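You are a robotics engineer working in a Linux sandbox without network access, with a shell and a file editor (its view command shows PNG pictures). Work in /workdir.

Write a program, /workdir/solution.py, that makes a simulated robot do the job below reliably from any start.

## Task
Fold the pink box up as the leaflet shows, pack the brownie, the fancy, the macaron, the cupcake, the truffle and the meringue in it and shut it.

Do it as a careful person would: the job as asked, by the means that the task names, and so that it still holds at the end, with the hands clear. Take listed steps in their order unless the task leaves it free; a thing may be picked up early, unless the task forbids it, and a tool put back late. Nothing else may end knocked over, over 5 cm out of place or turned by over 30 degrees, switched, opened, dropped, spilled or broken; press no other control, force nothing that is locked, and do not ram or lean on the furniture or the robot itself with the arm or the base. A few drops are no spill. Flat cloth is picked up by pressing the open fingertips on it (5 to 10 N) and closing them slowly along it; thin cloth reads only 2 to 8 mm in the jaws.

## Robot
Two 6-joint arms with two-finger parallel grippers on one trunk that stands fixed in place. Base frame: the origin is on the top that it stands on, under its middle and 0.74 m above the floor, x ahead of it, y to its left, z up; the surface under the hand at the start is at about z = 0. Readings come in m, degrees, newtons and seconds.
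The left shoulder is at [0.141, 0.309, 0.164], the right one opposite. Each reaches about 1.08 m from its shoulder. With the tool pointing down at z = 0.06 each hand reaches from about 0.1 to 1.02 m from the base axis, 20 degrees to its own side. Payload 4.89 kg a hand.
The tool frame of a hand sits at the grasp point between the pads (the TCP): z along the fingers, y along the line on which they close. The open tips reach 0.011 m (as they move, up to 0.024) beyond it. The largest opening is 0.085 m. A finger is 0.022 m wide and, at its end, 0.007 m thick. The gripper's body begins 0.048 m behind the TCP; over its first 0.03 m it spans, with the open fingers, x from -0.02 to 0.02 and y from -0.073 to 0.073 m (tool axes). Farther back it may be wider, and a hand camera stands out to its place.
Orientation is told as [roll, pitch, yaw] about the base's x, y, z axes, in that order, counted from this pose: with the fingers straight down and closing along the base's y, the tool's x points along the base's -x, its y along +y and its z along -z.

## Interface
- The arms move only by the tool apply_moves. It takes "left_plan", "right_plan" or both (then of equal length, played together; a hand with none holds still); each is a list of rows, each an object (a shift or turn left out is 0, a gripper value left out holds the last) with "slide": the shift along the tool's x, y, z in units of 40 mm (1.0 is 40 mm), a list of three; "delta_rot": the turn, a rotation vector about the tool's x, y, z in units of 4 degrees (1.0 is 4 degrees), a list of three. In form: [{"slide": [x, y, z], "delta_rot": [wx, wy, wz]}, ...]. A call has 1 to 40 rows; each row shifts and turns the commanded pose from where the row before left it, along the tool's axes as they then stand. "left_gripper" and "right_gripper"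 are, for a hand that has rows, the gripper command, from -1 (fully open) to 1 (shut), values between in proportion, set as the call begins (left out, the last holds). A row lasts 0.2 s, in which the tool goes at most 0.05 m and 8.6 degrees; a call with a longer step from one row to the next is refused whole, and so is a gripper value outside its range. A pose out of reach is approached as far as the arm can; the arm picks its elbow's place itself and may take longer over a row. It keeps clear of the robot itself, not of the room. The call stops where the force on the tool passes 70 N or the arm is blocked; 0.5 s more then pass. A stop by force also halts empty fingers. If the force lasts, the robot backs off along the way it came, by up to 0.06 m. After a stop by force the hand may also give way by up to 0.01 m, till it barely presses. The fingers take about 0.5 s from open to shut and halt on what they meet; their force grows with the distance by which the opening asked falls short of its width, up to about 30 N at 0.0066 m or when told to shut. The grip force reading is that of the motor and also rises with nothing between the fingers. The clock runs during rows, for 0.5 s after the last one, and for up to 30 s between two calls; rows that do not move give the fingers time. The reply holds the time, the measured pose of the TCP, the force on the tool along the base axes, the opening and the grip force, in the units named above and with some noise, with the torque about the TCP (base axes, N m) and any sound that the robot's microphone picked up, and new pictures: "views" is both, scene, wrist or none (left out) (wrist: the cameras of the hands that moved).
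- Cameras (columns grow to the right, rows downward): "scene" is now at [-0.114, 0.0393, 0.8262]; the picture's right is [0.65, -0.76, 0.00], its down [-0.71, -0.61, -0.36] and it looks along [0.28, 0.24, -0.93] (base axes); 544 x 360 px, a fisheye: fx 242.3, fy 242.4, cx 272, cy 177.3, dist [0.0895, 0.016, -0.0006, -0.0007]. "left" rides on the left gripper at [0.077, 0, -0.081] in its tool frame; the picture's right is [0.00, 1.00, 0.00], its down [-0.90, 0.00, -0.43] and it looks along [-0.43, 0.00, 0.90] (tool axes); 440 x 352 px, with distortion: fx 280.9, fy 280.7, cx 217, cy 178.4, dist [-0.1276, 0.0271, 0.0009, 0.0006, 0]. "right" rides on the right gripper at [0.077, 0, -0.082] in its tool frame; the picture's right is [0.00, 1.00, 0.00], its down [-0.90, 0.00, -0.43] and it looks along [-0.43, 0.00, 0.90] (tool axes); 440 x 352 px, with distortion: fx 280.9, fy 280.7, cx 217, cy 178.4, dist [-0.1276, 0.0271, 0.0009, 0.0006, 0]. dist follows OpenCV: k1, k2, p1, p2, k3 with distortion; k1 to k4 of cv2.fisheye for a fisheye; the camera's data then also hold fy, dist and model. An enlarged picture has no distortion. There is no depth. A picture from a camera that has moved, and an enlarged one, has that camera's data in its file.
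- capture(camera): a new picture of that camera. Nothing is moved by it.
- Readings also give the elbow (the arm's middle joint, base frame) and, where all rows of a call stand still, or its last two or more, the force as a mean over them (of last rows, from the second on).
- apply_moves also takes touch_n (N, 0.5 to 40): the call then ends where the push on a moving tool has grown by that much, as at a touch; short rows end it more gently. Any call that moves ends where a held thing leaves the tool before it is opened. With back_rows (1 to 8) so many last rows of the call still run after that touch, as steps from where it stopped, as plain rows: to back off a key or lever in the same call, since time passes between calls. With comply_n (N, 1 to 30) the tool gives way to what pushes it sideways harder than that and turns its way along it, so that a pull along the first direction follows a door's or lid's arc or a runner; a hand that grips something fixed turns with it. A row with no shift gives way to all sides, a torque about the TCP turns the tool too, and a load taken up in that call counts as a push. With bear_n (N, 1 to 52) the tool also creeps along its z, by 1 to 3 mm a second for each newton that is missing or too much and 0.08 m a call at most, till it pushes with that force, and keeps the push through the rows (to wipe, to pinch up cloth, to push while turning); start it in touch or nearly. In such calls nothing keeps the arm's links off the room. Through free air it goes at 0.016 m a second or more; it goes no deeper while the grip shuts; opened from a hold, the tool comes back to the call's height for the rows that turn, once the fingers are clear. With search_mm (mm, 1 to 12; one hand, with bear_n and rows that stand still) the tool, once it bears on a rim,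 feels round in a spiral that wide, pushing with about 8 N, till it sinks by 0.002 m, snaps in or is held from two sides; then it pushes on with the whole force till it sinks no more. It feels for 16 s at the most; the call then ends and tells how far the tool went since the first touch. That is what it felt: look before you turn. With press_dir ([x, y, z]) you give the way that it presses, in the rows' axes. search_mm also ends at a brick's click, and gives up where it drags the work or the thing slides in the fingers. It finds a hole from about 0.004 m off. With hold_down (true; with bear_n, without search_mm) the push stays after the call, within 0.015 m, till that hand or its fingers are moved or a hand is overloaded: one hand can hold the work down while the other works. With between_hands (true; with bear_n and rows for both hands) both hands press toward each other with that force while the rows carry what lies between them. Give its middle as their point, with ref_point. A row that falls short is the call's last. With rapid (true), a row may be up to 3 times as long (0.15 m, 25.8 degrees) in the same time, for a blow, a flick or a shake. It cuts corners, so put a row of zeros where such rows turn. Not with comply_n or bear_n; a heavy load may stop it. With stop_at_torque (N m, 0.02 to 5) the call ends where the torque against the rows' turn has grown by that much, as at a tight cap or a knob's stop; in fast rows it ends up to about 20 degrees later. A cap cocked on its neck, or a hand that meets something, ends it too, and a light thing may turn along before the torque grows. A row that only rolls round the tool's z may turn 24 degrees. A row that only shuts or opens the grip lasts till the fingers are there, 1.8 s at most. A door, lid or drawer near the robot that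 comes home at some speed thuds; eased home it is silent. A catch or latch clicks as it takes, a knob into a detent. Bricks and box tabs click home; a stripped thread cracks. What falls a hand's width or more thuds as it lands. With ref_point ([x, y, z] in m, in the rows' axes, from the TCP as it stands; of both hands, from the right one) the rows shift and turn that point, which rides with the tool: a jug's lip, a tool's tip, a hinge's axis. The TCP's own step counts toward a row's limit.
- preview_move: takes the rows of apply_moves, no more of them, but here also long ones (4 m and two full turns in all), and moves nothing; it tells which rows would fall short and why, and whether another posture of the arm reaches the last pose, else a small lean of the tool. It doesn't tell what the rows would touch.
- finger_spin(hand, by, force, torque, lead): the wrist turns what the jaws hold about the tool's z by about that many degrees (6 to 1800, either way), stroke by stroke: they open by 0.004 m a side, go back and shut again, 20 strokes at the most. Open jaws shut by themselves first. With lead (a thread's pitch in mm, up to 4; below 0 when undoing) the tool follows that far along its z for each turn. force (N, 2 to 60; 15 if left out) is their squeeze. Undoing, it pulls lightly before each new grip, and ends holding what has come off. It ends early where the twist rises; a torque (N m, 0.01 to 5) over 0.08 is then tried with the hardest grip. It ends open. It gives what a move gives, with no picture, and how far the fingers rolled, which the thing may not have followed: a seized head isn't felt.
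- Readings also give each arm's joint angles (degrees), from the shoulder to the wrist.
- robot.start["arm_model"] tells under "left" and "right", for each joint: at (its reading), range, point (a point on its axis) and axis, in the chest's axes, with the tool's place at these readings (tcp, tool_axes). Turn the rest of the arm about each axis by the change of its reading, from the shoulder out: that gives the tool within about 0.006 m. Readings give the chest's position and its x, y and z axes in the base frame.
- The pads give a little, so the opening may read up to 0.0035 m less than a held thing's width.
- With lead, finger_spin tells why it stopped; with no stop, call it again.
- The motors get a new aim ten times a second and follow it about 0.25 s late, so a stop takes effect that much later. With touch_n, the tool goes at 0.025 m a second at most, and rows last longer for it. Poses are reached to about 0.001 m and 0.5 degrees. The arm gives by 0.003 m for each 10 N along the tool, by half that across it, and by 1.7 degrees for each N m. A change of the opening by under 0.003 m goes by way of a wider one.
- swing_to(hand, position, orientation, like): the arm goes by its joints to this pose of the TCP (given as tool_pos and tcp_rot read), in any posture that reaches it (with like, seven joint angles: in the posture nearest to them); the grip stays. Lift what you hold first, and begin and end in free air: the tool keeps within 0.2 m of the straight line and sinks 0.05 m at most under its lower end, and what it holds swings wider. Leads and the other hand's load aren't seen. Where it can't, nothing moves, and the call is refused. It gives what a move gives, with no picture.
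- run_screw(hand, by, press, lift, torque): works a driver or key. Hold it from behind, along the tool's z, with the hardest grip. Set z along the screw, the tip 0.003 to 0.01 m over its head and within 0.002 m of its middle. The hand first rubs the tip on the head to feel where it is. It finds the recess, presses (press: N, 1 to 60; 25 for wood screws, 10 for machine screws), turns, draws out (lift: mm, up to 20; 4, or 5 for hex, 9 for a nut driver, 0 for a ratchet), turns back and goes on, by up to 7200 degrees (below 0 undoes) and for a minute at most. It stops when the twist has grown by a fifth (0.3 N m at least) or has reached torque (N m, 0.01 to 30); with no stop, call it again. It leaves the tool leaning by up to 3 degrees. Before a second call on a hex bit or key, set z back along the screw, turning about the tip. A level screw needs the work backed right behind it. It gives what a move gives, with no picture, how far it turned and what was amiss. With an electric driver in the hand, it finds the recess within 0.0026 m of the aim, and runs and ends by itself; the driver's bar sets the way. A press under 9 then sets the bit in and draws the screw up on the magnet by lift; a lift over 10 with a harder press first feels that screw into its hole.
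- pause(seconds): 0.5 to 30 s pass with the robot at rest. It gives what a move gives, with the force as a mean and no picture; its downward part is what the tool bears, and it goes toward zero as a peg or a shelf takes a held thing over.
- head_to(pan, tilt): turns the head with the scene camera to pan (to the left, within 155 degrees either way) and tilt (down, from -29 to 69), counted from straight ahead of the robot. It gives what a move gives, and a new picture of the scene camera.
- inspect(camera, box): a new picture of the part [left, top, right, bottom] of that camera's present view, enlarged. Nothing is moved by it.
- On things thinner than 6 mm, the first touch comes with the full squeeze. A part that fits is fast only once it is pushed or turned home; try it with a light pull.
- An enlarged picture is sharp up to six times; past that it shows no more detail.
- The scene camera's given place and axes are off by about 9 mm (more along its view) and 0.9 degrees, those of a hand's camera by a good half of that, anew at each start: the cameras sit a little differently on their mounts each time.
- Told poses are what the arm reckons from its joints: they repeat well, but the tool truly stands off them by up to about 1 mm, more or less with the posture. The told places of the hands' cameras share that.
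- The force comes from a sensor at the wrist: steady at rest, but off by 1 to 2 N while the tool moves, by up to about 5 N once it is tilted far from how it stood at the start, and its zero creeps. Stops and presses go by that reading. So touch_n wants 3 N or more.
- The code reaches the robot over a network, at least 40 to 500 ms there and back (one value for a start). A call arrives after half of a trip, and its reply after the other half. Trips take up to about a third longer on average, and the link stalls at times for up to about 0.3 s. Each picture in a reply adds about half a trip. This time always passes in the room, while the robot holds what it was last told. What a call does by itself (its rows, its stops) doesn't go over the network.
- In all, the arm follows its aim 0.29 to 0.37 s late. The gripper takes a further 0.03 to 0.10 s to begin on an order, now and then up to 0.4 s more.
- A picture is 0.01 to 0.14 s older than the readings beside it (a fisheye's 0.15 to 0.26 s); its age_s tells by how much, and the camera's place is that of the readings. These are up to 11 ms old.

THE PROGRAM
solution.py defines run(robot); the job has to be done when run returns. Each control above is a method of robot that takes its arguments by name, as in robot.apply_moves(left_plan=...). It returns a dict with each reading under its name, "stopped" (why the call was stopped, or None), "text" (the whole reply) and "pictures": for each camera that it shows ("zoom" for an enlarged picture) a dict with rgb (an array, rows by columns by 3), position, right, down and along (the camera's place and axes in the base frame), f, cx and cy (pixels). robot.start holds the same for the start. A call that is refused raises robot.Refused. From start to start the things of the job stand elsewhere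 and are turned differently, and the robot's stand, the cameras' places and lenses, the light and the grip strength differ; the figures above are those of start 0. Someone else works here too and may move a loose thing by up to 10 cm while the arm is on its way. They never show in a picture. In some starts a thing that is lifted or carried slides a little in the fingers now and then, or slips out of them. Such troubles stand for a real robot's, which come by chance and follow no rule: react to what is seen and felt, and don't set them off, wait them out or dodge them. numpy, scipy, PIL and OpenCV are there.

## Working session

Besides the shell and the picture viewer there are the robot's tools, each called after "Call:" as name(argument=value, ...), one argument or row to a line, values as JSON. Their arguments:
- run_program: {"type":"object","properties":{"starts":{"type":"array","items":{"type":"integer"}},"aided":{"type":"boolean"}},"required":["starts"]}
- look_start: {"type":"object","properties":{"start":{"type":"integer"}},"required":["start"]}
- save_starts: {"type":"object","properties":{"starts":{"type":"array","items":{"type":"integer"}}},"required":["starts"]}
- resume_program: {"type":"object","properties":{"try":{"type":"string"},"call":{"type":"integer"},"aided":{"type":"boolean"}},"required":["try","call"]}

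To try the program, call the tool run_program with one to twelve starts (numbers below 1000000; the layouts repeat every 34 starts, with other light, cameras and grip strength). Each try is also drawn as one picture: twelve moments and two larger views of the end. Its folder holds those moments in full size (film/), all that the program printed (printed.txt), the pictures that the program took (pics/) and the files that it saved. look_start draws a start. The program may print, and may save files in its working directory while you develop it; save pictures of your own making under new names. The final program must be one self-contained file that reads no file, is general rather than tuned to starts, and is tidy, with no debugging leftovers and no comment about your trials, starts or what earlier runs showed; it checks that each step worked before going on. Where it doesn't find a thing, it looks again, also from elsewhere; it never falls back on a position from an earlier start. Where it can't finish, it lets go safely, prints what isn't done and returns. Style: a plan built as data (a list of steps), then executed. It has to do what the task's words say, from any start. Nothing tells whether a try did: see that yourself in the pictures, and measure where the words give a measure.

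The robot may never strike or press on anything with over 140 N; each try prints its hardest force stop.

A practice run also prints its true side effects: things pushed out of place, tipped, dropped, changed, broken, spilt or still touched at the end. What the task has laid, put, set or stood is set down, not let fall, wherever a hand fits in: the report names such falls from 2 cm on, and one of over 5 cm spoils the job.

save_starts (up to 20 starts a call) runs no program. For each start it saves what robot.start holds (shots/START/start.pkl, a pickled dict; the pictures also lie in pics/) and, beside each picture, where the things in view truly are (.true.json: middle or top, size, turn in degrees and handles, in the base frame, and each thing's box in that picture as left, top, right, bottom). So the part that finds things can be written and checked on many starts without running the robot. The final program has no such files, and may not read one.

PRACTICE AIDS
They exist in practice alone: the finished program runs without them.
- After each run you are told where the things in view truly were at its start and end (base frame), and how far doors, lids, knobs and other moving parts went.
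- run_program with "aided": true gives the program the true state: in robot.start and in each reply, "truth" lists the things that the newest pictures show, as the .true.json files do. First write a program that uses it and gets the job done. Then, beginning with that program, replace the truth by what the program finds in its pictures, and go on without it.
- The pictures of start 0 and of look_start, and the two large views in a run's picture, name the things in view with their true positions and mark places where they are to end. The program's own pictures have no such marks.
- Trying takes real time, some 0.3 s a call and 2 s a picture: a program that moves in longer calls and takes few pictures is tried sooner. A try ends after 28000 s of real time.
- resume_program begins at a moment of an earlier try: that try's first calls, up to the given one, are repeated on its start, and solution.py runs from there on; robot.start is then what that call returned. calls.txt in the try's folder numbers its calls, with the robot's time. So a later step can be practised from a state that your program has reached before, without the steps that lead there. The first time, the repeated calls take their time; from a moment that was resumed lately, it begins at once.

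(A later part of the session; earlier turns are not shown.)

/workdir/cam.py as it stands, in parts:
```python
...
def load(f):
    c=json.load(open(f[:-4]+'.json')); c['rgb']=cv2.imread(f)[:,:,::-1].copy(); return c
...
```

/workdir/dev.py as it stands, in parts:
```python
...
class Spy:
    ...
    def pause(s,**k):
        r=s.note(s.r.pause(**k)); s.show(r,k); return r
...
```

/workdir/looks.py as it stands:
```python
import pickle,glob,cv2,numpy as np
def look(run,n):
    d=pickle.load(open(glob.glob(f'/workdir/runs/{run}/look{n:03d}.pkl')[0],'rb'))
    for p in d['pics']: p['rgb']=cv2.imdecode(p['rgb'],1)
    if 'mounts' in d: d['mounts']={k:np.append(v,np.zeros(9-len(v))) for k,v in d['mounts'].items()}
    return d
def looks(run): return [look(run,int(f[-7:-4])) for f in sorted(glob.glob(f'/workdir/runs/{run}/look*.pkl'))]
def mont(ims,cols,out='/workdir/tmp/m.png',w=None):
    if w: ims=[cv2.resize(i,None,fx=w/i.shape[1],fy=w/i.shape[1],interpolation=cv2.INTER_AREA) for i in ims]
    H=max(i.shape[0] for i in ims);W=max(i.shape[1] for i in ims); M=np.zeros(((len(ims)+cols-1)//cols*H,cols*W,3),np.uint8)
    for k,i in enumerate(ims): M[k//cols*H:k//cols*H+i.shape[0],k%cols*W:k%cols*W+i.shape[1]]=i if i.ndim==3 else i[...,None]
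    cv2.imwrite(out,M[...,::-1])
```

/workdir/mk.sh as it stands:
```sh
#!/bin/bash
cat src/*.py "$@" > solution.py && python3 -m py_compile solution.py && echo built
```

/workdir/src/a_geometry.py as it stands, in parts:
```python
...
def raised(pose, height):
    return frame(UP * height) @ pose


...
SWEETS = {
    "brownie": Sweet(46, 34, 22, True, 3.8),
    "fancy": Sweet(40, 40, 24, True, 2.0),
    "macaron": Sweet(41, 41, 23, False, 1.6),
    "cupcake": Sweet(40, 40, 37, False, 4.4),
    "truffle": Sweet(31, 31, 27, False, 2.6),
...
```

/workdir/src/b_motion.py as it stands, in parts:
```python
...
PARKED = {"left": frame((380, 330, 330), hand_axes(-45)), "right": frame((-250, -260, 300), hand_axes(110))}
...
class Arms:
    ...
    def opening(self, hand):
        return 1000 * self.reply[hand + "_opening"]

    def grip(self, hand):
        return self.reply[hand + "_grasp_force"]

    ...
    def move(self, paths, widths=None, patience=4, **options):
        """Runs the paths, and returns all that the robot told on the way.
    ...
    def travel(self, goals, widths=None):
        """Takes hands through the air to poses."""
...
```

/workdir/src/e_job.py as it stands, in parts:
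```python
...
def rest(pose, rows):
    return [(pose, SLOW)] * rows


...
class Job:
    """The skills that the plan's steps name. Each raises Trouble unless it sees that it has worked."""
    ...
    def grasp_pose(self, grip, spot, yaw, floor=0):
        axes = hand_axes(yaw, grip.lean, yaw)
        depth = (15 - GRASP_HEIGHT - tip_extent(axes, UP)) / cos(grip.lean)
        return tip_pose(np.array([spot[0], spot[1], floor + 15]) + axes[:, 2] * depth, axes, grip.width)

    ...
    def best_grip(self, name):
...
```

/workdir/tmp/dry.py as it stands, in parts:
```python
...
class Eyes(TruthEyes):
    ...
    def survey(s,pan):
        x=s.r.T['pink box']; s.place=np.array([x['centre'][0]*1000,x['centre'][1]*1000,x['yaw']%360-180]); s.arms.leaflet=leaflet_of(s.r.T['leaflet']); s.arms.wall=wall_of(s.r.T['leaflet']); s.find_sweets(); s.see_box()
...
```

Call:
run_program(
  starts=[41,42,43,44,45,46,49,50,51,52,56,57],
  aided=true,
)

```text
start 41: the program ran to its end; ended at 851 s after 678 calls; force stops 0; side effects: none; picture: runs/064_start41/film.png
truly, at the start (base frame, m): pink box middle [0.091, -0.235, 0.001], turned 144.0 degrees; brownie middle [0.343, 0.194, 0.011], turned -63.0 degrees; pink box inside top [0.091, -0.236, 0.002], turned 144.0 degrees; fancy middle [0.122, 0.15, 0.012], turned 151.0 degrees; macaron middle [0.212, 0.219, 0.012], turned -157.0 degrees; cupcake middle [0.447, 0.112, 0.018], turned -55.0 degrees; truffle middle [0.428, 0.236, 0.013], turned 84.0 degrees; meringue middle [0.351, 0.31, 0.016], turned 100.0 degrees; leaflet middle [0.43, -0.188, 0.133], turned -96.0 degrees
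truly, at the end (base frame, m): plug middle [0.25, 0.34, 0.014], turned -168.0 degrees; pink box back wall middle [0.027, -0.197, 0.027], turned to 87.7 degrees (shut 90.0, open 0.0); pink box right back ear middle [0.03, -0.124, 0.027], turned to 89.5 degrees (shut 90.0, open 0.0); pink box lid middle [0.102, -0.196, 0.053], turned to 92.2 degrees (shut 90.0, open 0.0); pink box left lid wing middle [0.106, -0.293, 0.033], turned to 93.1 degrees (shut 90.0, open 0.0)
truly, parts that move: pink box right lid wing turns from 90 (shut) to 0 (open) degrees: 0 at the start, 0 to 159.3 on the way, 92.3 at the end; pink box right back ear turns from 90 (shut) to 0 (open) degrees: 0 at the start, -81.8 to 158.6 on the way, 89.5 at the end; pink box right side turns from 90 (shut) to 0 (open) degrees: 0 at the start, 0 to 164 on the way, 90.2 at the end; pink box lid turns from 90 (shut) to 0 (open) degrees: -0 at the start, -0.3 to 92.2 on the way, 92.2 at the end; pink box lid flap turns from 90 (shut) to 0 (open) degrees: 0 at the start, 0 to 106.4 on the way, 87.6 at the end; pink box back wall turns from 90 (shut) to 0 (open) degrees: -0 at the start, -0.4 to 90.5 on the way, 87.7 at the end; pink box left front ear turns from 90 (shut) to 0 (open) degrees: -0 at the start, -75.3 to 157.6 on the way, 90.1 at the end; pink box inner wall turns from 90 (shut) to 0 (open) degrees: -0 at the start, -0 to 99.5 on the way, 89.2 at the end
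 #1 around [ 5.1 15.5 -0.7] 15 16 14 15 15 16
 #2 around [ 1.1  1.  -0.5] 2 3 1 1 1 2
 #44 393s [0.4 1.7 0.4] q0.95 fw43/0
The box is folded, packed and shut.

start 42: the program ran to its end; ended at 817 s after 672 calls; force stops 0; side effects: none; picture: runs/064_start42/film.png
truly, at the start (base frame, m): pink box middle [0.054, -0.177, 0.001], turned 173.0 degrees; brownie middle [0.112, 0.189, 0.011], turned 94.0 degrees; pink box inside top [0.054, -0.178, 0.002], turned 173.0 degrees; fancy middle [0.416, 0.036, 0.012], turned 150.0 degrees; macaron middle [0.286, 0.035, 0.012], turned -124.0 degrees; cupcake middle [0.571, 0.273, 0.018], turned 173.0 degrees; truffle middle [0.48, 0.365, 0.013], turned 57.0 degrees; meringue middle [0.393, 0.193, 0.016], turned -8.0 degrees; leaflet middle [0.446, -0.24, 0.133], turned -79.0 degrees; plug middle [0.25, 0.34, 0.014], turned -168.0 degrees
truly, at the end (base frame, m): plug middle [0.25, 0.34, 0.014], turned -168.0 degrees; pink box back wall middle [0.026, -0.194, 0.027], turned to 87.7 degrees (shut 90.0, open 0.0); pink box right back ear middle [0.03, -0.121, 0.026], turned to 89.5 degrees (shut 90.0, open 0.0); pink box lid middle [0.101, -0.195, 0.053], turned to 92.6 degrees (shut 90.0, open 0.0); pink box left lid wing middle [0.105, -0.291, 0.032], turned to 93.1 degrees (shut 90.0, open 0.0)
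truly, parts that move: pink box right back ear turns from 90 (shut) to 0 (open) degrees: 0 at the start, -79.7 to 158.1 on the way, 89.5 at the end; pink box right lid wing turns from 90 (shut) to 0 (open) degrees: 0 at the start, 0 to 163.5 on the way, 94.6 at the end; pink box right side turns from 90 (shut) to 0 (open) degrees: 0 at the start, 0 to 163.4 on the way, 90.6 at the end; pink box right front ear turns from 90 (shut) to 0 (open) degrees: -0 at the start, -77.9 to 158.2 on the way, 89.6 at the end; pink box back wall turns from 90 (shut) to 0 (open) degrees: -0 at the start, -0.5 to 90.5 on the way, 87.7 at the end; pink box lid turns from 90 (shut) to 0 (open) degrees: 0 at the start, 0 to 92.6 on the way, 92.6 at the end; pink box left front ear turns from 90 (shut) to 0 (open) degrees: -0 at the start, -76.3 to 157.8 on the way, 90 at the end; pink box front wall turns from 90 (shut) to 0 (open) degrees: -0 at the start, -2.7 to 90.5 on the way, 89.5 at the end
 #1 around [ -9.3 -18.3  -0.8] 20 25 24 30 29 26
 #2 around [-0.1  0.7 -0. ] 1 1 0 1 2 2
The box is folded, packed and shut.

start 43: the program ran to its end; ended at 861 s after 680 calls; force stops 0; side effects: none; picture: runs/064_start43/film.png
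truly, at the start (base frame, m): pink box middle [0.092, -0.216, 0.001], turned 142.0 degrees; brownie middle [0.374, 0.208, 0.011], turned -149.0 degrees; pink box inside top [0.091, -0.217, 0.002], turned 142.0 degrees; fancy middle [0.154, 0.236, 0.012], turned -97.0 degrees; macaron middle [0.294, 0.187, 0.012], turned 166.0 degrees; cupcake middle [0.345, 0.301, 0.018], turned -139.0 degrees; truffle middle [0.463, 0.442, 0.013], turned 104.0 degrees; meringue middle [0.483, 0.242, 0.016], turned 171.0 degrees; leaflet middle [0.405, -0.222, 0.133], turned -87.0 degrees; pink box left front ear middle [0.258, -0.209, 0.001], turned to -0.0 degrees (shut 90.0, open 0.0); pink box inner wall middle [0.191, -0.088, 0.001], turned to -0.0 degrees (shut 90.0, open 0.0); pink box wall top middle [0.174, -0.11, 0.001], turned to -0.0 degrees (shut 90.0, open 0.0); pink box front wall middle [0.157, -0.132, 0.001], turned to -0.0 degrees (shut 90.0, open 0.0)
truly, at the end (base frame, m): plug middle [0.2, 0.34, 0.014], turned -168.0 degrees; pink box back wall middle [0.026, -0.196, 0.027], turned to 87.7 degrees (shut 90.0, open 0.0); pink box right back ear middle [0.028, -0.123, 0.027], turned to 89.5 degrees (shut 90.0, open 0.0); pink box lid middle [0.101, -0.196, 0.053], turned to 92.6 degrees (shut 90.0, open 0.0); pink box left lid wing middle [0.106, -0.292, 0.032], turned to 91.8 degrees (shut 90.0, open 0.0)
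truly, parts that move: pink box left front ear turns from 90 (shut) to 0 (open) degrees: -0 at the start, -77.6 to 158.6 on the way, 90.5 at the end; pink box inner wall turns from 90 (shut) to 0 (open) degrees: -0 at the start, -0 to 97.4 on the way, 90 at the end; pink box wall top turns from 90 (shut) to 0 (open) degrees: -0 at the start, -0.5 to 102 on the way, 89.2 at the end; pink box front wall turns from 90 (shut) to 0 (open) degrees: -0 at the start, -2.6 to 90.5 on the way, 89.5 at the end; pink box right lid wing turns from 90 (shut) to 0 (open) degrees: 0 at the start, 0 to 161 on the way, 92.7 at the end; pink box right back ear turns from 90 (shut) to 0 (open) degrees: 0 at the start, -79.2 to 158.3 on the way, 89.5 at the end; pink box lid turns from 90 (shut) to 0 (open) degrees: 0 at the start, 0 to 92.6 on the way, 92.6 at the end; pink box lid flap turns from 90 (shut) to 0 (open) degrees: 0 at the start, 0 to 109.6 on the way, 87.3 at the end
 #1 around [-11.4   0.1   0.3] 11 13 12 12 11 12
 #2 around [0.  0.6 0.4] 2 3 2 3 4 3
 #85 holds macaron True q0.95 slip-2 z15 o41.5 g3.6
 #87 holds macaron True q0.99 slip0 z77 o41.5 g4.4
The box is folded, packed and shut.

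start 44: the program ran to its end; ended at 964 s after 660 calls; force stops 0; side effects: none; picture: runs/064_start44/film.png
truly, at the start (base frame, m): pink box middle [0.072, -0.18, 0.001], turned -170.0 degrees; brownie middle [0.48, 0.008, 0.011], turned -73.0 degrees; pink box inside top [0.072, -0.181, 0.002], turned -170.0 degrees; fancy middle [0.344, 0.028, 0.012], turned -136.0 degrees; macaron middle [0.202, 0.08, 0.012], turned 119.0 degrees; cupcake middle [0.196, 0.172, 0.018], turned 35.0 degrees; truffle middle [0.478, 0.221, 0.013], turned -1.0 degrees; meringue middle [0.408, 0.251, 0.016], turned -32.0 degrees; leaflet middle [0.421, -0.3, 0.133], turned -90.0 degrees; pink box left back ear middle [0.215, -0.262, 0.001], turned to 0.0 degrees (shut 90.0, open 0.0); pink box left side middle [0.197, -0.158, 0.001], turned to 0.0 degrees (shut 90.0, open 0.0)
truly, at the end (base frame, m): plug middle [0.25, 0.34, 0.014], turned -168.0 degrees; pink box left back ear middle [0.03, -0.268, 0.027], turned to 89.5 degrees (shut 90.0, open 0.0); pink box back wall middle [0.027, -0.195, 0.027], turned to 87.7 degrees (shut 90.0, open 0.0); pink box right back ear middle [0.03, -0.122, 0.027], turned to 89.5 degrees (shut 90.0, open 0.0); pink box lid middle [0.102, -0.195, 0.053], turned to 92.6 degrees (shut 90.0, open 0.0); pink box left lid wing middle [0.106, -0.291, 0.032], turned to 94.4 degrees (shut 90.0, open 0.0)
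truly, parts that move: pink box left back ear turns from 90 (shut) to 0 (open) degrees: 0 at the start, -82 to 158.2 on the way, 89.5 at the end; pink box left side turns from 90 (shut) to 0 (open) degrees: 0 at the start, 0 to 164.1 on the way, 90.2 at the end; pink box right side turns from 90 (shut) to 0 (open) degrees: 0 at the start, 0 to 164.3 on the way, 90.3 at the end; pink box right back ear turns from 90 (shut) to 0 (open) degrees: 0 at the start, -82 to 157.9 on the way, 89.5 at the end; pink box right front ear turns from 90 (shut) to 0 (open) degrees: -0 at the start, -80.4 to 157.9 on the way, 89.6 at the end; pink box right lid wing turns from 90 (shut) to 0 (open) degrees: 0 at the start, 0 to 160.7 on the way, 93.6 at the end; pink box left front ear turns from 90 (shut) to 0 (open) degrees: -0 at the start, -79.7 to 157.8 on the way, 90 at the end; pink box wall top turns from 90 (shut) to 0 (open) degrees: -0 at the start, -0.6 to 102 on the way, 90.6 at the end
 #1 around [-4.6 -7.6 -0. ] 12 12 11 13 18 17
 #2 around [-0.2  0.4 -0.2] 2 0 1 0 1 2
 #83 holds macaron True q0.92 slip-2 z15 o41.5 g7.2
 #85 holds macaron True q0.98 slip-2 z77 o41.5 g6.5
 #86 macaron z102 [-2.1 -0.5  0. ] q0.61
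The box is folded, packed and shut.

start 45: the program ran to its end; ended at 839 s after 690 calls; force stops 0; side effects: none; picture: runs/064_start45/film.png
truly, at the start (base frame, m): pink box middle [0.102, -0.176, 0.001], turned -171.0 degrees; brownie middle [0.316, 0.255, 0.011], turned 32.0 degrees; pink box inside top [0.102, -0.178, 0.002], turned -171.0 degrees; fancy middle [0.08, 0.21, 0.012], turned 143.0 degrees; macaron middle [0.225, 0.05, 0.012], turned -107.0 degrees; cupcake middle [0.446, 0.087, 0.018], turned -100.0 degrees; truffle middle [0.5, 0.239, 0.013], turned -21.0 degrees; meringue middle [0.356, 0.428, 0.016], turned -75.0 degrees; leaflet middle [0.466, -0.183, 0.133], turned -84.0 degrees; plug middle [0.25, 0.34, 0.014], turned -168.0 degrees; pink box left front ear middle [0.211, -0.051, 0.001], turned to -0.0 degrees (shut 90.0, open 0.0); pink box left side middle [0.228, -0.157, 0.001], turned to 0.0 degrees (shut 90.0, open 0.0)
truly, at the end (base frame, m): plug middle [0.25, 0.34, 0.014], turned -168.0 degrees; pink box back wall middle [0.028, -0.195, 0.027], turned to 87.7 degrees (shut 90.0, open 0.0); pink box right back ear middle [0.031, -0.122, 0.026], turned to 89.5 degrees (shut 90.0, open 0.0); pink box lid middle [0.103, -0.195, 0.054], turned to 91.9 degrees (shut 90.0, open 0.0); pink box left lid wing middle [0.108, -0.292, 0.033], turned to 91.8 degrees (shut 90.0, open 0.0)
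truly, parts that move: pink box left front ear turns from 90 (shut) to 0 (open) degrees: -0 at the start, -78.2 to 158.6 on the way, 90.1 at the end; pink box left side turns from 90 (shut) to 0 (open) degrees: 0 at the start, 0 to 163.6 on the way, 90.2 at the end; pink box right side turns from 90 (shut) to 0 (open) degrees: 0 at the start, 0 to 164.2 on the way, 90.8 at the end; pink box right front ear turns from 90 (shut) to 0 (open) degrees: -0 at the start, -79.9 to 157.5 on the way, 89.6 at the end; pink box right back ear turns from 90 (shut) to 0 (open) degrees: 0 at the start, -82 to 158.5 on the way, 89.5 at the end; pink box right lid wing turns from 90 (shut) to 0 (open) degrees: 0 at the start, 0 to 161.4 on the way, 93.5 at the end; pink box inner wall turns from 90 (shut) to 0 (open) degrees: -0 at the start, -0 to 94.5 on the way, 88.5 at the end; pink box wall top turns from 90 (shut) to 0 (open) degrees: -0 at the start, -0.6 to 102.2 on the way, 90.7 at the end
 #1 around [-20.9  22.3   0.2] 32 33 30 30 32 nan
 #2 around [0.7 0.1 0. ] 1 1 1 1 1 nan
 #78 holds fancy True q0.99 slip-2 z15 o39.2 g3.8
 #80 holds fancy True q0.97 slip-2 z78 o39.2 g3.9
 #85 holds macaron True q0.95 slip-2 z15 o41.6 g4.9
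 #87 holds macaron True q1.03 slip-2 z78 o41.6 g5.1
 #116 829s [1.4 0.  0.3] q0.90 l81/92
Could not take the hands away: the lid stands at 81 degrees.
 #117 around [1.4 0.  0.3] nan nan nan nan nan nan
The box is folded, packed and shut.

start 46: the program ran to its end; ended at 1104 s after 712 calls; force stops 0; side effects: taste fancy broken; taste brownie broken; picture: runs/064_start46/film.png
truly, at the start (base frame, m): pink box middle [0.053, -0.201, 0.001], turned 143.0 degrees; brownie middle [0.491, 0.07, 0.011], turned -133.0 degrees; pink box inside top [0.052, -0.202, 0.002], turned 143.0 degrees; fancy middle [0.054, 0.222, 0.012], turned -143.0 degrees; macaron middle [0.271, 0.167, 0.012], turned 96.0 degrees; cupcake middle [0.486, 0.461, 0.018], turned 132.0 degrees; truffle middle [0.375, 0.184, 0.013], turned 108.0 degrees; meringue middle [0.36, 0.376, 0.016], turned -93.0 degrees; leaflet middle [0.383, -0.267, 0.133], turned -96.0 degrees; pink box left front ear middle [0.218, -0.193, 0.001], turned to -0.0 degrees (shut 90.0, open 0.0); pink box inner wall middle [0.151, -0.072, 0.001], turned to -0.0 degrees (shut 90.0, open 0.0); pink box wall top middle [0.134, -0.094, 0.001], turned to -0.0 degrees (shut 90.0, open 0.0)
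truly, at the end (base frame, m): plug middle [0.2, 0.39, 0.014], turned -168.0 degrees; pink box back wall middle [0.028, -0.194, 0.027], turned to 87.7 degrees (shut 90.0, open 0.0); pink box right back ear middle [0.031, -0.12, 0.027], turned to 90.2 degrees (shut 90.0, open 0.0); pink box lid middle [0.103, -0.193, 0.053], turned to 92.4 degrees (shut 90.0, open 0.0); pink box left lid wing middle [0.107, -0.289, 0.032], turned to 93.4 degrees (shut 90.0, open 0.0)
truly, parts that move: pink box left front ear turns from 90 (shut) to 0 (open) degrees: -0 at the start, -77.6 to 158.9 on the way, 90.1 at the end; pink box inner wall turns from 90 (shut) to 0 (open) degrees: -0 at the start, -0 to 106.3 on the way, 91.3 at the end; pink box wall top turns from 90 (shut) to 0 (open) degrees: -0 at the start, -0.7 to 101.3 on the way, 87.9 at the end; pink box right lid wing turns from 90 (shut) to 0 (open) degrees: 0 at the start, 0 to 159.6 on the way, 92.9 at the end; pink box right back ear turns from 90 (shut) to 0 (open) degrees: 0 at the start, -81.3 to 158.3 on the way, 90.2 at the end; pink box lid turns from 90 (shut) to 0 (open) degrees: 0 at the start, 0 to 92.4 on the way, 92.4 at the end; pink box lid flap turns from 90 (shut) to 0 (open) degrees: 0 at the start, 0 to 110.1 on the way, 87.5 at the end; pink box back wall turns from 90 (shut) to 0 (open) degrees: -0 at the start, -2.4 to 90.5 on the way, 87.7 at the end
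 #1 around [-1.8 13.3 -0.2] 9 9 8 9 9 10
 #2 around [-0.2 -0.1 -0.5] 2 1 1 3 1 2
 #87 holds macaron True q0.96 slip0 z15 o40.8 g4.7
 #89 holds macaron True q1.03 slip2 z77 o40.8 g4.3
 #94 holds cupcake True q0.90 slip4 z15 o33.6 g0.7
The box is folded, packed and shut.

start 49: the program ran to its end; ended at 1014 s after 677 calls; force stops 0; side effects: none; picture: runs/064_start49/film.png
truly, at the start (base frame, m): pink box middle [0.071, -0.24, 0.001], turned 153.0 degrees; brownie middle [0.475, 0.238, 0.011], turned -169.0 degrees; pink box inside top [0.07, -0.241, 0.002], turned 153.0 degrees; fancy middle [0.262, 0.043, 0.012], turned -6.0 degrees; macaron middle [0.503, 0.089, 0.012], turned -130.0 degrees; cupcake middle [0.393, 0.085, 0.018], turned -173.0 degrees; truffle middle [0.489, 0.313, 0.013], turned -67.0 degrees; meringue middle [0.38, 0.281, 0.016], turned 59.0 degrees; leaflet middle [0.479, -0.192, 0.133], turned -86.0 degrees; plug middle [0.25, 0.34, 0.014], turned -168.0 degrees; pink box left front ear middle [0.232, -0.202, 0.001], turned to -0.0 degrees (shut 90.0, open 0.0)
truly, at the end (base frame, m): plug middle [0.25, 0.34, 0.014], turned -168.0 degrees; pink box back wall middle [0.027, -0.195, 0.027], turned to 87.8 degrees (shut 90.0, open 0.0); pink box right back ear middle [0.03, -0.122, 0.027], turned to 90.4 degrees (shut 90.0, open 0.0); pink box lid middle [0.102, -0.195, 0.052], turned to 92.6 degrees (shut 90.0, open 0.0); pink box left lid wing middle [0.105, -0.291, 0.032], turned to 93.7 degrees (shut 90.0, open 0.0)
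truly, parts that move: pink box left front ear turns from 90 (shut) to 0 (open) degrees: -0 at the start, -73.8 to 158.3 on the way, 90.4 at the end; pink box right back ear turns from 90 (shut) to 0 (open) degrees: 0 at the start, -79.9 to 158.2 on the way, 90.4 at the end; pink box right lid wing turns from 90 (shut) to 0 (open) degrees: 0 at the start, 0 to 163 on the way, 94.8 at the end; pink box right side turns from 90 (shut) to 0 (open) degrees: 0 at the start, 0 to 163.4 on the way, 90.5 at the end; pink box lid turns from 90 (shut) to 0 (open) degrees: -0 at the start, -0 to 92.6 on the way, 92.6 at the end; pink box back wall turns from 90 (shut) to 0 (open) degrees: -0 at the start, -0.5 to 90.5 on the way, 87.8 at the end; pink box right front ear turns from 90 (shut) to 0 (open) degrees: -0 at the start, -78 to 157.4 on the way, 89.6 at the end; pink box lid flap turns from 90 (shut) to 0 (open) degrees: 0 at the start, 0 to 115.2 on the way, 87.2 at the end
 #1 around [-6.  18.8 -0.4] 15 16 14 15 15 17
 #2 around [0.8 0.5 0.1] 3 1 1 2 2 3
 #85 holds macaron True q0.98 slip-2 z15 o41.2 g6.6
 #87 holds macaron True q1.04 slip0 z76 o41.2 g7.4
 #103 meringue z95 [0.3 0.9 0. ] q0.63
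The box is folded, packed and shut.

start 50: the program ran to its end; ended at 939 s after 674 calls; force stops 0; side effects: none; picture: runs/064_start50/film.png
truly, at the start (base frame, m): pink box middle [0.115, -0.203, 0.001], turned -179.0 degrees; brownie middle [0.006, 0.131, 0.011], turned -55.0 degrees; pink box inside top [0.115, -0.204, 0.002], turned -179.0 degrees; fancy middle [0.291, 0.13, 0.012], turned -135.0 degrees; macaron middle [0.092, 0.115, 0.012], turned -159.0 degrees; cupcake middle [0.411, 0.205, 0.018], turned -35.0 degrees; truffle middle [0.35, 0.31, 0.013], turned 168.0 degrees; meringue middle [0.369, 0.395, 0.016], turned 109.0 degrees; leaflet middle [0.49, -0.153, 0.133], turned -97.0 degrees; pink box left front ear middle [0.239, -0.094, 0.001], turned to -0.0 degrees (shut 90.0, open 0.0); plug middle [0.25, 0.34, 0.014], turned -168.0 degrees; pink box left side middle [0.242, -0.2, 0.001], turned to 0.0 degrees (shut 90.0, open 0.0); pink box inner wall middle [0.111, -0.041, 0.001], turned to -0.0 degrees (shut 90.0, open 0.0); pink box wall top middle [0.111, -0.069, 0.001], turned to -0.0 degrees (shut 90.0, open 0.0); pink box front wall middle [0.112, -0.098, 0.001], turned to -0.0 degrees (shut 90.0, open 0.0)
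truly, at the end (base frame, m): plug middle [0.25, 0.34, 0.014], turned -168.0 degrees; pink box back wall middle [0.028, -0.196, 0.027], turned to 87.7 degrees (shut 90.0, open 0.0); pink box right back ear middle [0.03, -0.123, 0.027], turned to 89.5 degrees (shut 90.0, open 0.0); pink box lid middle [0.103, -0.195, 0.053], turned to 92.2 degrees (shut 90.0, open 0.0); pink box left lid wing middle [0.108, -0.292, 0.033], turned to 91.5 degrees (shut 90.0, open 0.0)
truly, parts that move: pink box left front ear turns from 90 (shut) to 0 (open) degrees: -0 at the start, -77.2 to 158.6 on the way, 90.3 at the end; pink box left side turns from 90 (shut) to 0 (open) degrees: 0 at the start, 0 to 163.2 on the way, 90.4 at the end; pink box inner wall turns from 90 (shut) to 0 (open) degrees: -0 at the start, -0 to 103 on the way, 90.5 at the end; pink box wall top turns from 90 (shut) to 0 (open) degrees: -0 at the start, -0.4 to 101.9 on the way, 88.7 at the end; pink box front wall turns from 90 (shut) to 0 (open) degrees: -0 at the start, -2.6 to 90.5 on the way, 89.5 at the end; pink box right side turns from 90 (shut) to 0 (open) degrees: 0 at the start, 0 to 163.3 on the way, 90.1 at the end; pink box right back ear turns from 90 (shut) to 0 (open) degrees: 0 at the start, -79.4 to 157.9 on the way, 89.5 at the end; pink box right front ear turns from 90 (shut) to 0 (open) degrees: -0 at the start, -77.6 to 158.2 on the way, 89.6 at the end
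 #1 around [10.6  0.4  0.3] 16 12 13 11 12 12
 #2 around [-1.6  0.2  0.5] 1 2 2 2 2 2
 #71 holds brownie True q0.82 slip2 z76 o29.6 g3.5
 #83 holds macaron True q0.94 slip-2 z15 o41.1 g4.8
 #85 holds macaron True q0.97 slip0 z77 o41.1 g4.7
The box is folded, packed and shut.

start 51: the program ran to its end; ended at 1072 s after 695 calls; force stops 0; side effects: none; picture: runs/064_start51/film.png
truly, at the start (base frame, m): pink box middle [0.047, -0.198, 0.001], turned -170.0 degrees; brownie middle [0.112, 0.292, 0.011], turned -141.0 degrees; pink box inside top [0.047, -0.199, 0.002], turned -170.0 degrees; fancy middle [0.076, 0.146, 0.012], turned -1.0 degrees; macaron middle [0.23, 0.102, 0.012], turned -159.0 degrees; cupcake middle [0.393, 0.055, 0.018], turned 63.0 degrees; truffle middle [0.285, 0.284, 0.013], turned 160.0 degrees; meringue middle [0.515, 0.313, 0.016], turned -124.0 degrees; leaflet middle [0.41, -0.248, 0.133], turned -92.0 degrees
truly, at the end (base frame, m): pink box middle [0.11, -0.196, 0.001], turned 90.0 degrees; plug middle [0.25, 0.39, 0.014], turned -168.0 degrees; pink box left back ear middle [0.033, -0.269, 0.027], turned to 90.3 degrees (shut 90.0, open 0.0); pink box back wall middle [0.029, -0.196, 0.027], turned to 87.8 degrees (shut 90.0, open 0.0); pink box right back ear middle [0.032, -0.123, 0.027], turned to 90.2 degrees (shut 90.0, open 0.0); pink box lid middle [0.104, -0.196, 0.052], turned to 92.6 degrees (shut 90.0, open 0.0); pink box left lid wing middle [0.108, -0.292, 0.032], turned to 93.6 degrees (shut 90.0, open 0.0)
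truly, parts that move: pink box right side turns from 90 (shut) to 0 (open) degrees: 0 at the start, 0 to 163.1 on the way, 90.2 at the end; pink box right back ear turns from 90 (shut) to 0 (open) degrees: 0 at the start, -78.7 to 158.3 on the way, 90.2 at the end; pink box right front ear turns from 90 (shut) to 0 (open) degrees: -0 at the start, -77.1 to 157.9 on the way, 89.6 at the end; pink box right lid wing turns from 90 (shut) to 0 (open) degrees: 0 at the start, 0 to 162.5 on the way, 94.5 at the end; pink box back wall turns from 90 (shut) to 0 (open) degrees: -0 at the start, -0.2 to 90.5 on the way, 87.8 at the end; pink box front wall turns from 90 (shut) to 0 (open) degrees: -0 at the start, -2.1 to 90.5 on the way, 89.5 at the end; pink box wall top turns from 90 (shut) to 0 (open) degrees: -0 at the start, -0.7 to 102 on the way, 88.6 at the end; pink box left front ear turns from 90 (shut) to 0 (open) degrees: -0 at the start, -76.5 to 158.2 on the way, 90.4 at the end
 #1 around [-6.3 -0.7 -0.7] 3 2 5 5 4 3
 #2 around [ 0.3  1.  -0.5] 2 3 0 3 1 4
 #93 cupcake z95 [ 0.1 -0.8  0. ] q0.52
The box is folded, packed and shut.

start 52: the program ran to its end; ended at 833 s after 682 calls; force stops 0; side effects: none; picture: runs/064_start52/film.png
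truly, at the start (base frame, m): pink box middle [0.092, -0.182, 0.001], turned -172.0 degrees; brownie middle [0.228, 0.225, 0.011], turned 176.0 degrees; pink box inside top [0.093, -0.183, 0.002], turned -172.0 degrees; fancy middle [0.067, 0.112, 0.012], turned 93.0 degrees; macaron middle [0.28, 0.151, 0.012], turned -132.0 degrees; cupcake middle [0.401, 0.09, 0.018], turned -172.0 degrees; truffle middle [0.423, 0.311, 0.013], turned 19.0 degrees; meringue middle [0.359, 0.429, 0.016], turned -18.0 degrees; leaflet middle [0.446, -0.232, 0.133], turned -83.0 degrees; pink box left front ear middle [0.203, -0.059, 0.001], turned to -0.0 degrees (shut 90.0, open 0.0); plug middle [0.25, 0.34, 0.014], turned -168.0 degrees; pink box left side middle [0.218, -0.164, 0.001], turned to 0.0 degrees (shut 90.0, open 0.0)
truly, at the end (base frame, m): plug middle [0.25, 0.34, 0.014], turned -168.0 degrees; pink box left back ear middle [0.032, -0.268, 0.027], turned to 89.5 degrees (shut 90.0, open 0.0); pink box back wall middle [0.029, -0.195, 0.027], turned to 87.7 degrees (shut 90.0, open 0.0); pink box right back ear middle [0.032, -0.122, 0.027], turned to 89.5 degrees (shut 90.0, open 0.0); pink box lid middle [0.104, -0.195, 0.052], turned to 92.7 degrees (shut 90.0, open 0.0); pink box left lid wing middle [0.107, -0.292, 0.032], turned to 93.0 degrees (shut 90.0, open 0.0)
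truly, parts that move: pink box left front ear turns from 90 (shut) to 0 (open) degrees: -0 at the start, -77.3 to 157.8 on the way, 90.2 at the end; pink box left side turns from 90 (shut) to 0 (open) degrees: 0 at the start, 0 to 163.3 on the way, 90 at the end; pink box right side turns from 90 (shut) to 0 (open) degrees: 0 at the start, 0 to 164 on the way, 90.2 at the end; pink box right back ear turns from 90 (shut) to 0 (open) degrees: 0 at the start, -81.9 to 158.3 on the way, 89.5 at the end; pink box right front ear turns from 90 (shut) to 0 (open) degrees: -0 at the start, -79.6 to 157.8 on the way, 89.6 at the end; pink box right lid wing turns from 90 (shut) to 0 (open) degrees: 0 at the start, 0 to 162.9 on the way, 94.3 at the end; pink box wall top turns from 90 (shut) to 0 (open) degrees: -0 at the start, -0.7 to 101.9 on the way, 88.7 at the end; pink box front wall turns from 90 (shut) to 0 (open) degrees: -0 at the start, -1.8 to 90.5 on the way, 89.5 at the end
 #1 around [-11.1  -9.   -0.1] 11 10 13 12 12 nan
 #2 around [1.  1.3 0.2] 2 3 1 2 2 nan
 #42 374s [ 1.2  0.6 -0.4] q0.96 fw42/0
 #76 holds fancy True q0.95 slip-2 z15 o39.1 g3.5
 #83 holds macaron True q0.85 slip-2 z15 o41.2 g8.9
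 #85 holds macaron True q0.94 slip-2 z77 o41.2 g7.9
The box is folded, packed and shut.

start 56: the program ran to its end; ended at 842 s after 687 calls; force stops 0; side effects: taste meringue broken; picture: runs/064_start56/film.png
truly, at the start (base frame, m): pink box middle [0.169, -0.246, 0.001], turned 169.0 degrees; brownie middle [0.429, 0.138, 0.011], turned 128.0 degrees; pink box inside top [0.169, -0.248, 0.002], turned 169.0 degrees; fancy middle [0.238, 0.053, 0.012], turned -110.0 degrees; macaron middle [0.266, 0.125, 0.012], turned 164.0 degrees; cupcake middle [0.322, 0.02, 0.018], turned -16.0 degrees; truffle middle [0.462, 0.258, 0.013], turned -1.0 degrees; meringue middle [0.278, 0.218, 0.016], turned -57.0 degrees; leaflet middle [0.457, -0.342, 0.133], turned -88.0 degrees; pink box left front ear middle [0.314, -0.165, 0.001], turned to -0.0 degrees (shut 90.0, open 0.0); pink box left side middle [0.294, -0.27, 0.001], turned to 0.0 degrees (shut 90.0, open 0.0); plug middle [0.25, 0.34, 0.014], turned -168.0 degrees; pink box left back ear middle [0.275, -0.373, 0.001], turned to 0.0 degrees (shut 90.0, open 0.0)
truly, at the end (base frame, m): plug middle [0.25, 0.34, 0.014], turned -168.0 degrees; pink box back wall middle [0.026, -0.196, 0.027], turned to 87.7 degrees (shut 90.0, open 0.0); pink box right back ear middle [0.028, -0.122, 0.027], turned to 89.5 degrees (shut 90.0, open 0.0); pink box lid middle [0.101, -0.195, 0.052], turned to 92.8 degrees (shut 90.0, open 0.0); pink box left lid wing middle [0.105, -0.291, 0.032], turned to 92.1 degrees (shut 90.0, open 0.0)
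truly, parts that move: pink box left front ear turns from 90 (shut) to 0 (open) degrees: -0 at the start, -76.1 to 158.4 on the way, 90.4 at the end; pink box left side turns from 90 (shut) to 0 (open) degrees: 0 at the start, 0 to 162.8 on the way, 90.3 at the end; pink box left back ear turns from 90 (shut) to 0 (open) degrees: 0 at the start, -77.7 to 158 on the way, 89.5 at the end; pink box right side turns from 90 (shut) to 0 (open) degrees: 0 at the start, 0 to 163.7 on the way, 90.1 at the end; pink box right lid wing turns from 90 (shut) to 0 (open) degrees: 0 at the start, 0 to 163.2 on the way, 94.3 at the end; pink box right back ear turns from 90 (shut) to 0 (open) degrees: 0 at the start, -80.9 to 157.7 on the way, 89.5 at the end; pink box wall top turns from 90 (shut) to 0 (open) degrees: -0 at the start, -0.3 to 101.9 on the way, 89 at the end; pink box inner wall turns from 90 (shut) to 0 (open) degrees: -0 at the start, -0 to 96.3 on the way, 90.2 at the end
 #1 around [3.6 2.  0.6] 2 2 1 3 2 2
 #2 around [0.1 0.5 0.4] 2 1 2 2 2 3
 #85 holds macaron True q0.97 slip-2 z15 o41.6 g4.3
 #87 holds macaron True q1.02 slip-2 z76 o41.6 g5.1
 #94 holds cupcake True q1.02 slip2 z78 o36.4 g0.7
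 #106 holds meringue True q0.79 slip4 z15 o37.2 g0.7
The box is folded, packed and shut.

start 57: the program ran to its end; ended at 823 s after 708 calls; force stops 0; side effects: none; picture: runs/064_start57/film.png
truly, at the start (base frame, m): pink box middle [0.052, -0.246, 0.001], turned -171.0 degrees; brownie middle [0.205, 0.153, 0.011], turned -51.0 degrees; pink box inside top [0.052, -0.247, 0.002], turned -171.0 degrees; fancy middle [0.022, 0.091, 0.012], turned -20.0 degrees; macaron middle [0.274, -0.084, 0.012], turned -129.0 degrees; cupcake middle [0.455, 0.114, 0.018], turned -35.0 degrees; truffle middle [0.223, 0.239, 0.013], turned 149.0 degrees; meringue middle [0.429, 0.324, 0.016], turned 45.0 degrees; leaflet middle [0.477, -0.302, 0.133], turned -83.0 degrees; plug middle [0.25, 0.34, 0.014], turned -168.0 degrees
truly, at the end (base frame, m): plug middle [0.25, 0.34, 0.014], turned -168.0 degrees; pink box left back ear middle [0.029, -0.269, 0.027], turned to 89.5 degrees (shut 90.0, open 0.0); pink box back wall middle [0.026, -0.195, 0.027], turned to 87.7 degrees (shut 90.0, open 0.0); pink box right back ear middle [0.03, -0.122, 0.027], turned to 89.5 degrees (shut 90.0, open 0.0); pink box lid middle [0.101, -0.196, 0.052], turned to 92.7 degrees (shut 90.0, open 0.0); pink box left lid wing middle [0.104, -0.292, 0.032], turned to 92.2 degrees (shut 90.0, open 0.0)
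truly, parts that move: pink box right side turns from 90 (shut) to 0 (open) degrees: 0 at the start, 0 to 163.5 on the way, 90.1 at the end; pink box right front ear turns from 90 (shut) to 0 (open) degrees: -0 at the start, -78 to 157.7 on the way, 89.6 at the end; pink box right back ear turns from 90 (shut) to 0 (open) degrees: 0 at the start, -79.9 to 158.7 on the way, 89.5 at the end; pink box right lid wing turns from 90 (shut) to 0 (open) degrees: 0 at the start, 0 to 158.8 on the way, 91.5 at the end; pink box front wall turns from 90 (shut) to 0 (open) degrees: -0 at the start, -1.7 to 90.5 on the way, 89.5 at the end; pink box wall top turns from 90 (shut) to 0 (open) degrees: -0 at the start, -0.6 to 100.8 on the way, 87.3 at the end; pink box inner wall turns from 90 (shut) to 0 (open) degrees: -0 at the start, -0 to 101.9 on the way, 91.9 at the end; pink box back wall turns from 90 (shut) to 0 (open) degrees: -0 at the start, -0.4 to 90.5 on the way, 87.7 at the end
 #1 around [6.8 4.5 0.2] 9 11 7 7 8 8
 #2 around [-0.6  1.6  0.3] 2 2 1 2 2 3
 #6 holds macaron True q0.99 slip-2 z15 o41.3 g3.7
 #7 holds macaron True q0.93 slip0 z58 o41.6 g4.1
 #50 392s [-0.2  1.1 -0.1] q0.95 fw43/0
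The box is folded, packed and shut.
```

```bash
cd /workdir
export OMP_NUM_THREADS=1; cat > tmp/q9.py <<'E'
import sys,glob,pickle,numpy as np
for r in sorted(glob.glob('runs/058_*')+glob.glob('runs/064_*')):
    C=[(float(l.split()[1]),l.split()[3]) for l in open(r+'/calls.txt') if l[0].isdigit()]; out=[]; prev=None
    for f in sorted(glob.glob(r+'/look*.pkl'))[55:]:
        d=pickle.load(open(f,'rb'))
        if d['tag']=='held' and prev and prev['tag'] in('sweet','held'):
            n=sum(prev['t']+.3<t<=d['t']+.3 and k=='apply_moves' for t,k in C); out.append(f"{d['name'][:2]}{n}:{d['pics'][-1]['widths']['left']:.1f}")
        prev=d
    print(r[5:8],r[14:],*out)
E
python3 tmp/q9.py; python3 - <<'E'
from looks import *
L=looks('064_start46'); ims=[]
for i,d in enumerate(L):
    if d['tag']=='held' and d['name'] in('brownie','fancy'): ims.append(d['pics'][-1]['rgb'][120:,80:360]); print(i+1,end=' ')
print(L[-4]['truth']['fancy']); ims.append(L[-4]['pics'][-1]['rgb'][60:292,80:360]); ims.append(look('064_start56',106)['pics'][-1]['rgb'][120:,80:360]); ims.append(look('064_start52',83)['pics'][-1]['rgb'][120:,80:360]); mont(ims,5)
E
```

```text
058 0 br3:30.7 fa4:39.1 ma3:41.2 ma2:41.2 ma3:41.2 cu3:36.5 tr3:29.3 me3:38.9 me4:38.9 me4:38.3
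058 1 br3:30.9 fa4:38.4 fa4:38.1 ma3:40.5 cu4:36.7 tr3:29.6 me3:39.4 me4:38.8
058 13 br3:30.4 fa3:39.4 ma4:40.2 ma4:39.8 cu4:36.7 tr4:28.9 tr4:28.1 me3:39.8
058 14 br4:31.6 br2:31.6 br3:32.0 fa3:38.8 ma3:40.8 cu3:36.7 tr4:29.2 me3:39.6
058 2 br4:32.0 fa3:39.2 ma4:40.8 cu3:36.0 tr4:29.2 me3:39.2
058 3 br3:31.6 fa3:39.3 ma3:41.7 cu3:36.7 tr3:29.9 tr2:29.9 tr3:29.9 me3:39.9
058 4 br3:30.4 fa3:38.4 fa4:38.4 fa4:37.5 ma3:40.7 cu3:36.1 tr4:28.8 tr4:28.1 me3:39.6
058 6 br3:31.4 fa3:39.3 ma3:41.3 cu3:35.6 tr3:29.7 me3:38.9 me0:38.9 me3:39.3
064 41 br3:31.2 fa3:39.2 ma3:41.3 cu5:35.2 tr4:29.1 me7:39.2
064 42 br3:30.0 fa3:39.1 ma12:38.9 cu3:36.4 tr4:29.3 me7:39.1
064 43 br6:29.5 fa4:38.9 ma3:41.5 cu3:36.4 tr10:27.6 me3:39.1
064 44 br3:30.4 fa3:39.1 ma3:41.5 cu3:36.3 tr3:29.1 me3:39.7
064 45 br3:30.8 fa3:39.2 ma3:41.6 cu3:36.0 tr3:29.5 me9:38.3
064 46 br18:25.5 fa14:36.0 ma3:40.8 cu8:33.6 tr3:29.1 me5:39.3
064 49 br3:29.6 fa8:37.2 ma3:41.2 cu5:33.6 tr3:29.6 me3:39.6
064 50 br3:29.6 fa4:38.4 ma3:41.1 cu11:34.0 tr6:28.7 me5:38.8
064 51 br3:41.8 br2:41.8 br3:30.7 fa10:37.2 ma4:40.3 cu6:34.7 tr3:30.1 me3:39.7
064 52 br3:30.0 fa3:39.1 ma3:41.2 cu3:35.9 tr8:27.6 me5:39.5
064 56 br4:31.2 fa3:39.2 ma3:41.6 cu4:36.4 tr3:29.1 me18:37.2
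064 57 br3:30.7 fa3:39.3 ma3:41.6 cu3:36.3 tr3:30.0 me9:38.3
73 75 80 82 {'name': 'fancy', 'centre': [0.068, -0.242, 0.014], 'size': [0.04, 0.04, 0.024], 'yaw': 0.0, 'tilt': 0, 'foot_top_z': [0.002, 0.026]}
```

View /workdir/tmp/m.png

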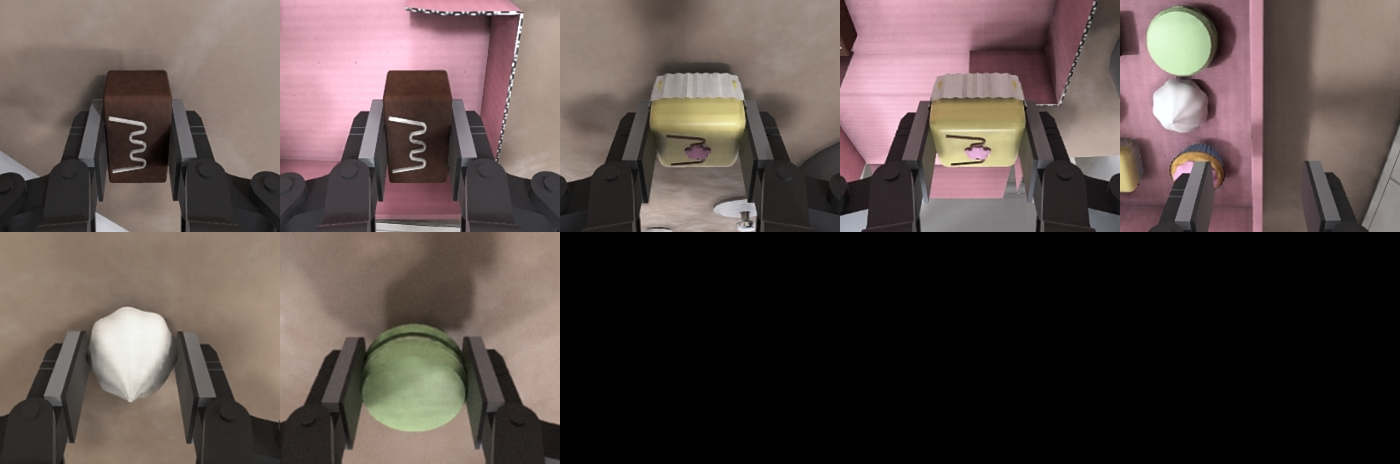

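```bash
cd /workdir && cat > e10.py <<'E'

def run(robot):
    R=Spy(robot,True); job=Job(R); A=job.arms; E=job.eyes; job.survey(); R.show=lambda r,k:None; F=open('grips.txt','w')
    for name in SWEETS:
        if name not in R.T: continue
        for _ in range(2):
            t=R.T[name]; E.sweets[name]=np.array([t['centre'][0]*1000,t['centre'][1]*1000,t['yaw']]); g=job.best_grip(name); pose=job.grasp_pose(g,E.sweets[name],g.yaw)
            A.travel({**PARKED,'left':raised(pose,70)},{'left':g.width+18}); A.move({'left':[(raised(pose,40),10)]*3}); R.capture(camera='left')
            if R.T[name]['centre']==t['centre']: break
        A.move({'left':[(pose,10)]}); out=[]
        def close(w,slack):
            told=A.move({'left':rest(pose,2)},{'left':w+slack})+A.move({'left':rest(pose,4)},{'left':w},patience=1)
            out.append(f"{w:.1f}:{A.opening('left'):.1f}/{A.grip('left'):.1f}"+'!'*('left the tool' in told)); return A.grip('left')
        w=g.width+.8; A.move({'left':rest(pose,2)},{'left':w+8})
        while close(w,3.2)<1.8 and w>g.width-5: w-=.5
        A.reply=R.pause(seconds=3); out.append(f"|P {A.opening('left'):.1f}/{A.grip('left'):.1f}")
        A.move({'left':[(raised(pose,15),6)]}); out.append(f"|L {A.opening('left'):.1f}/{A.grip('left'):.1f} |R"); A.move({'left':[(pose,6)]})
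        for s in (3.2,3.2,3.2,4.5,4.5,4.5,12,12): close(w,s)
        print(name,g.lean,*[o if i<len(out)-8 else o[5:] for i,o in enumerate(out)],file=F,flush=True)
        A.move({'left':rest(pose,2)+[(raised(pose,70),20)]},{'left':g.width+18})
E
./mk.sh dev.py e10.py
```

```text
built
```

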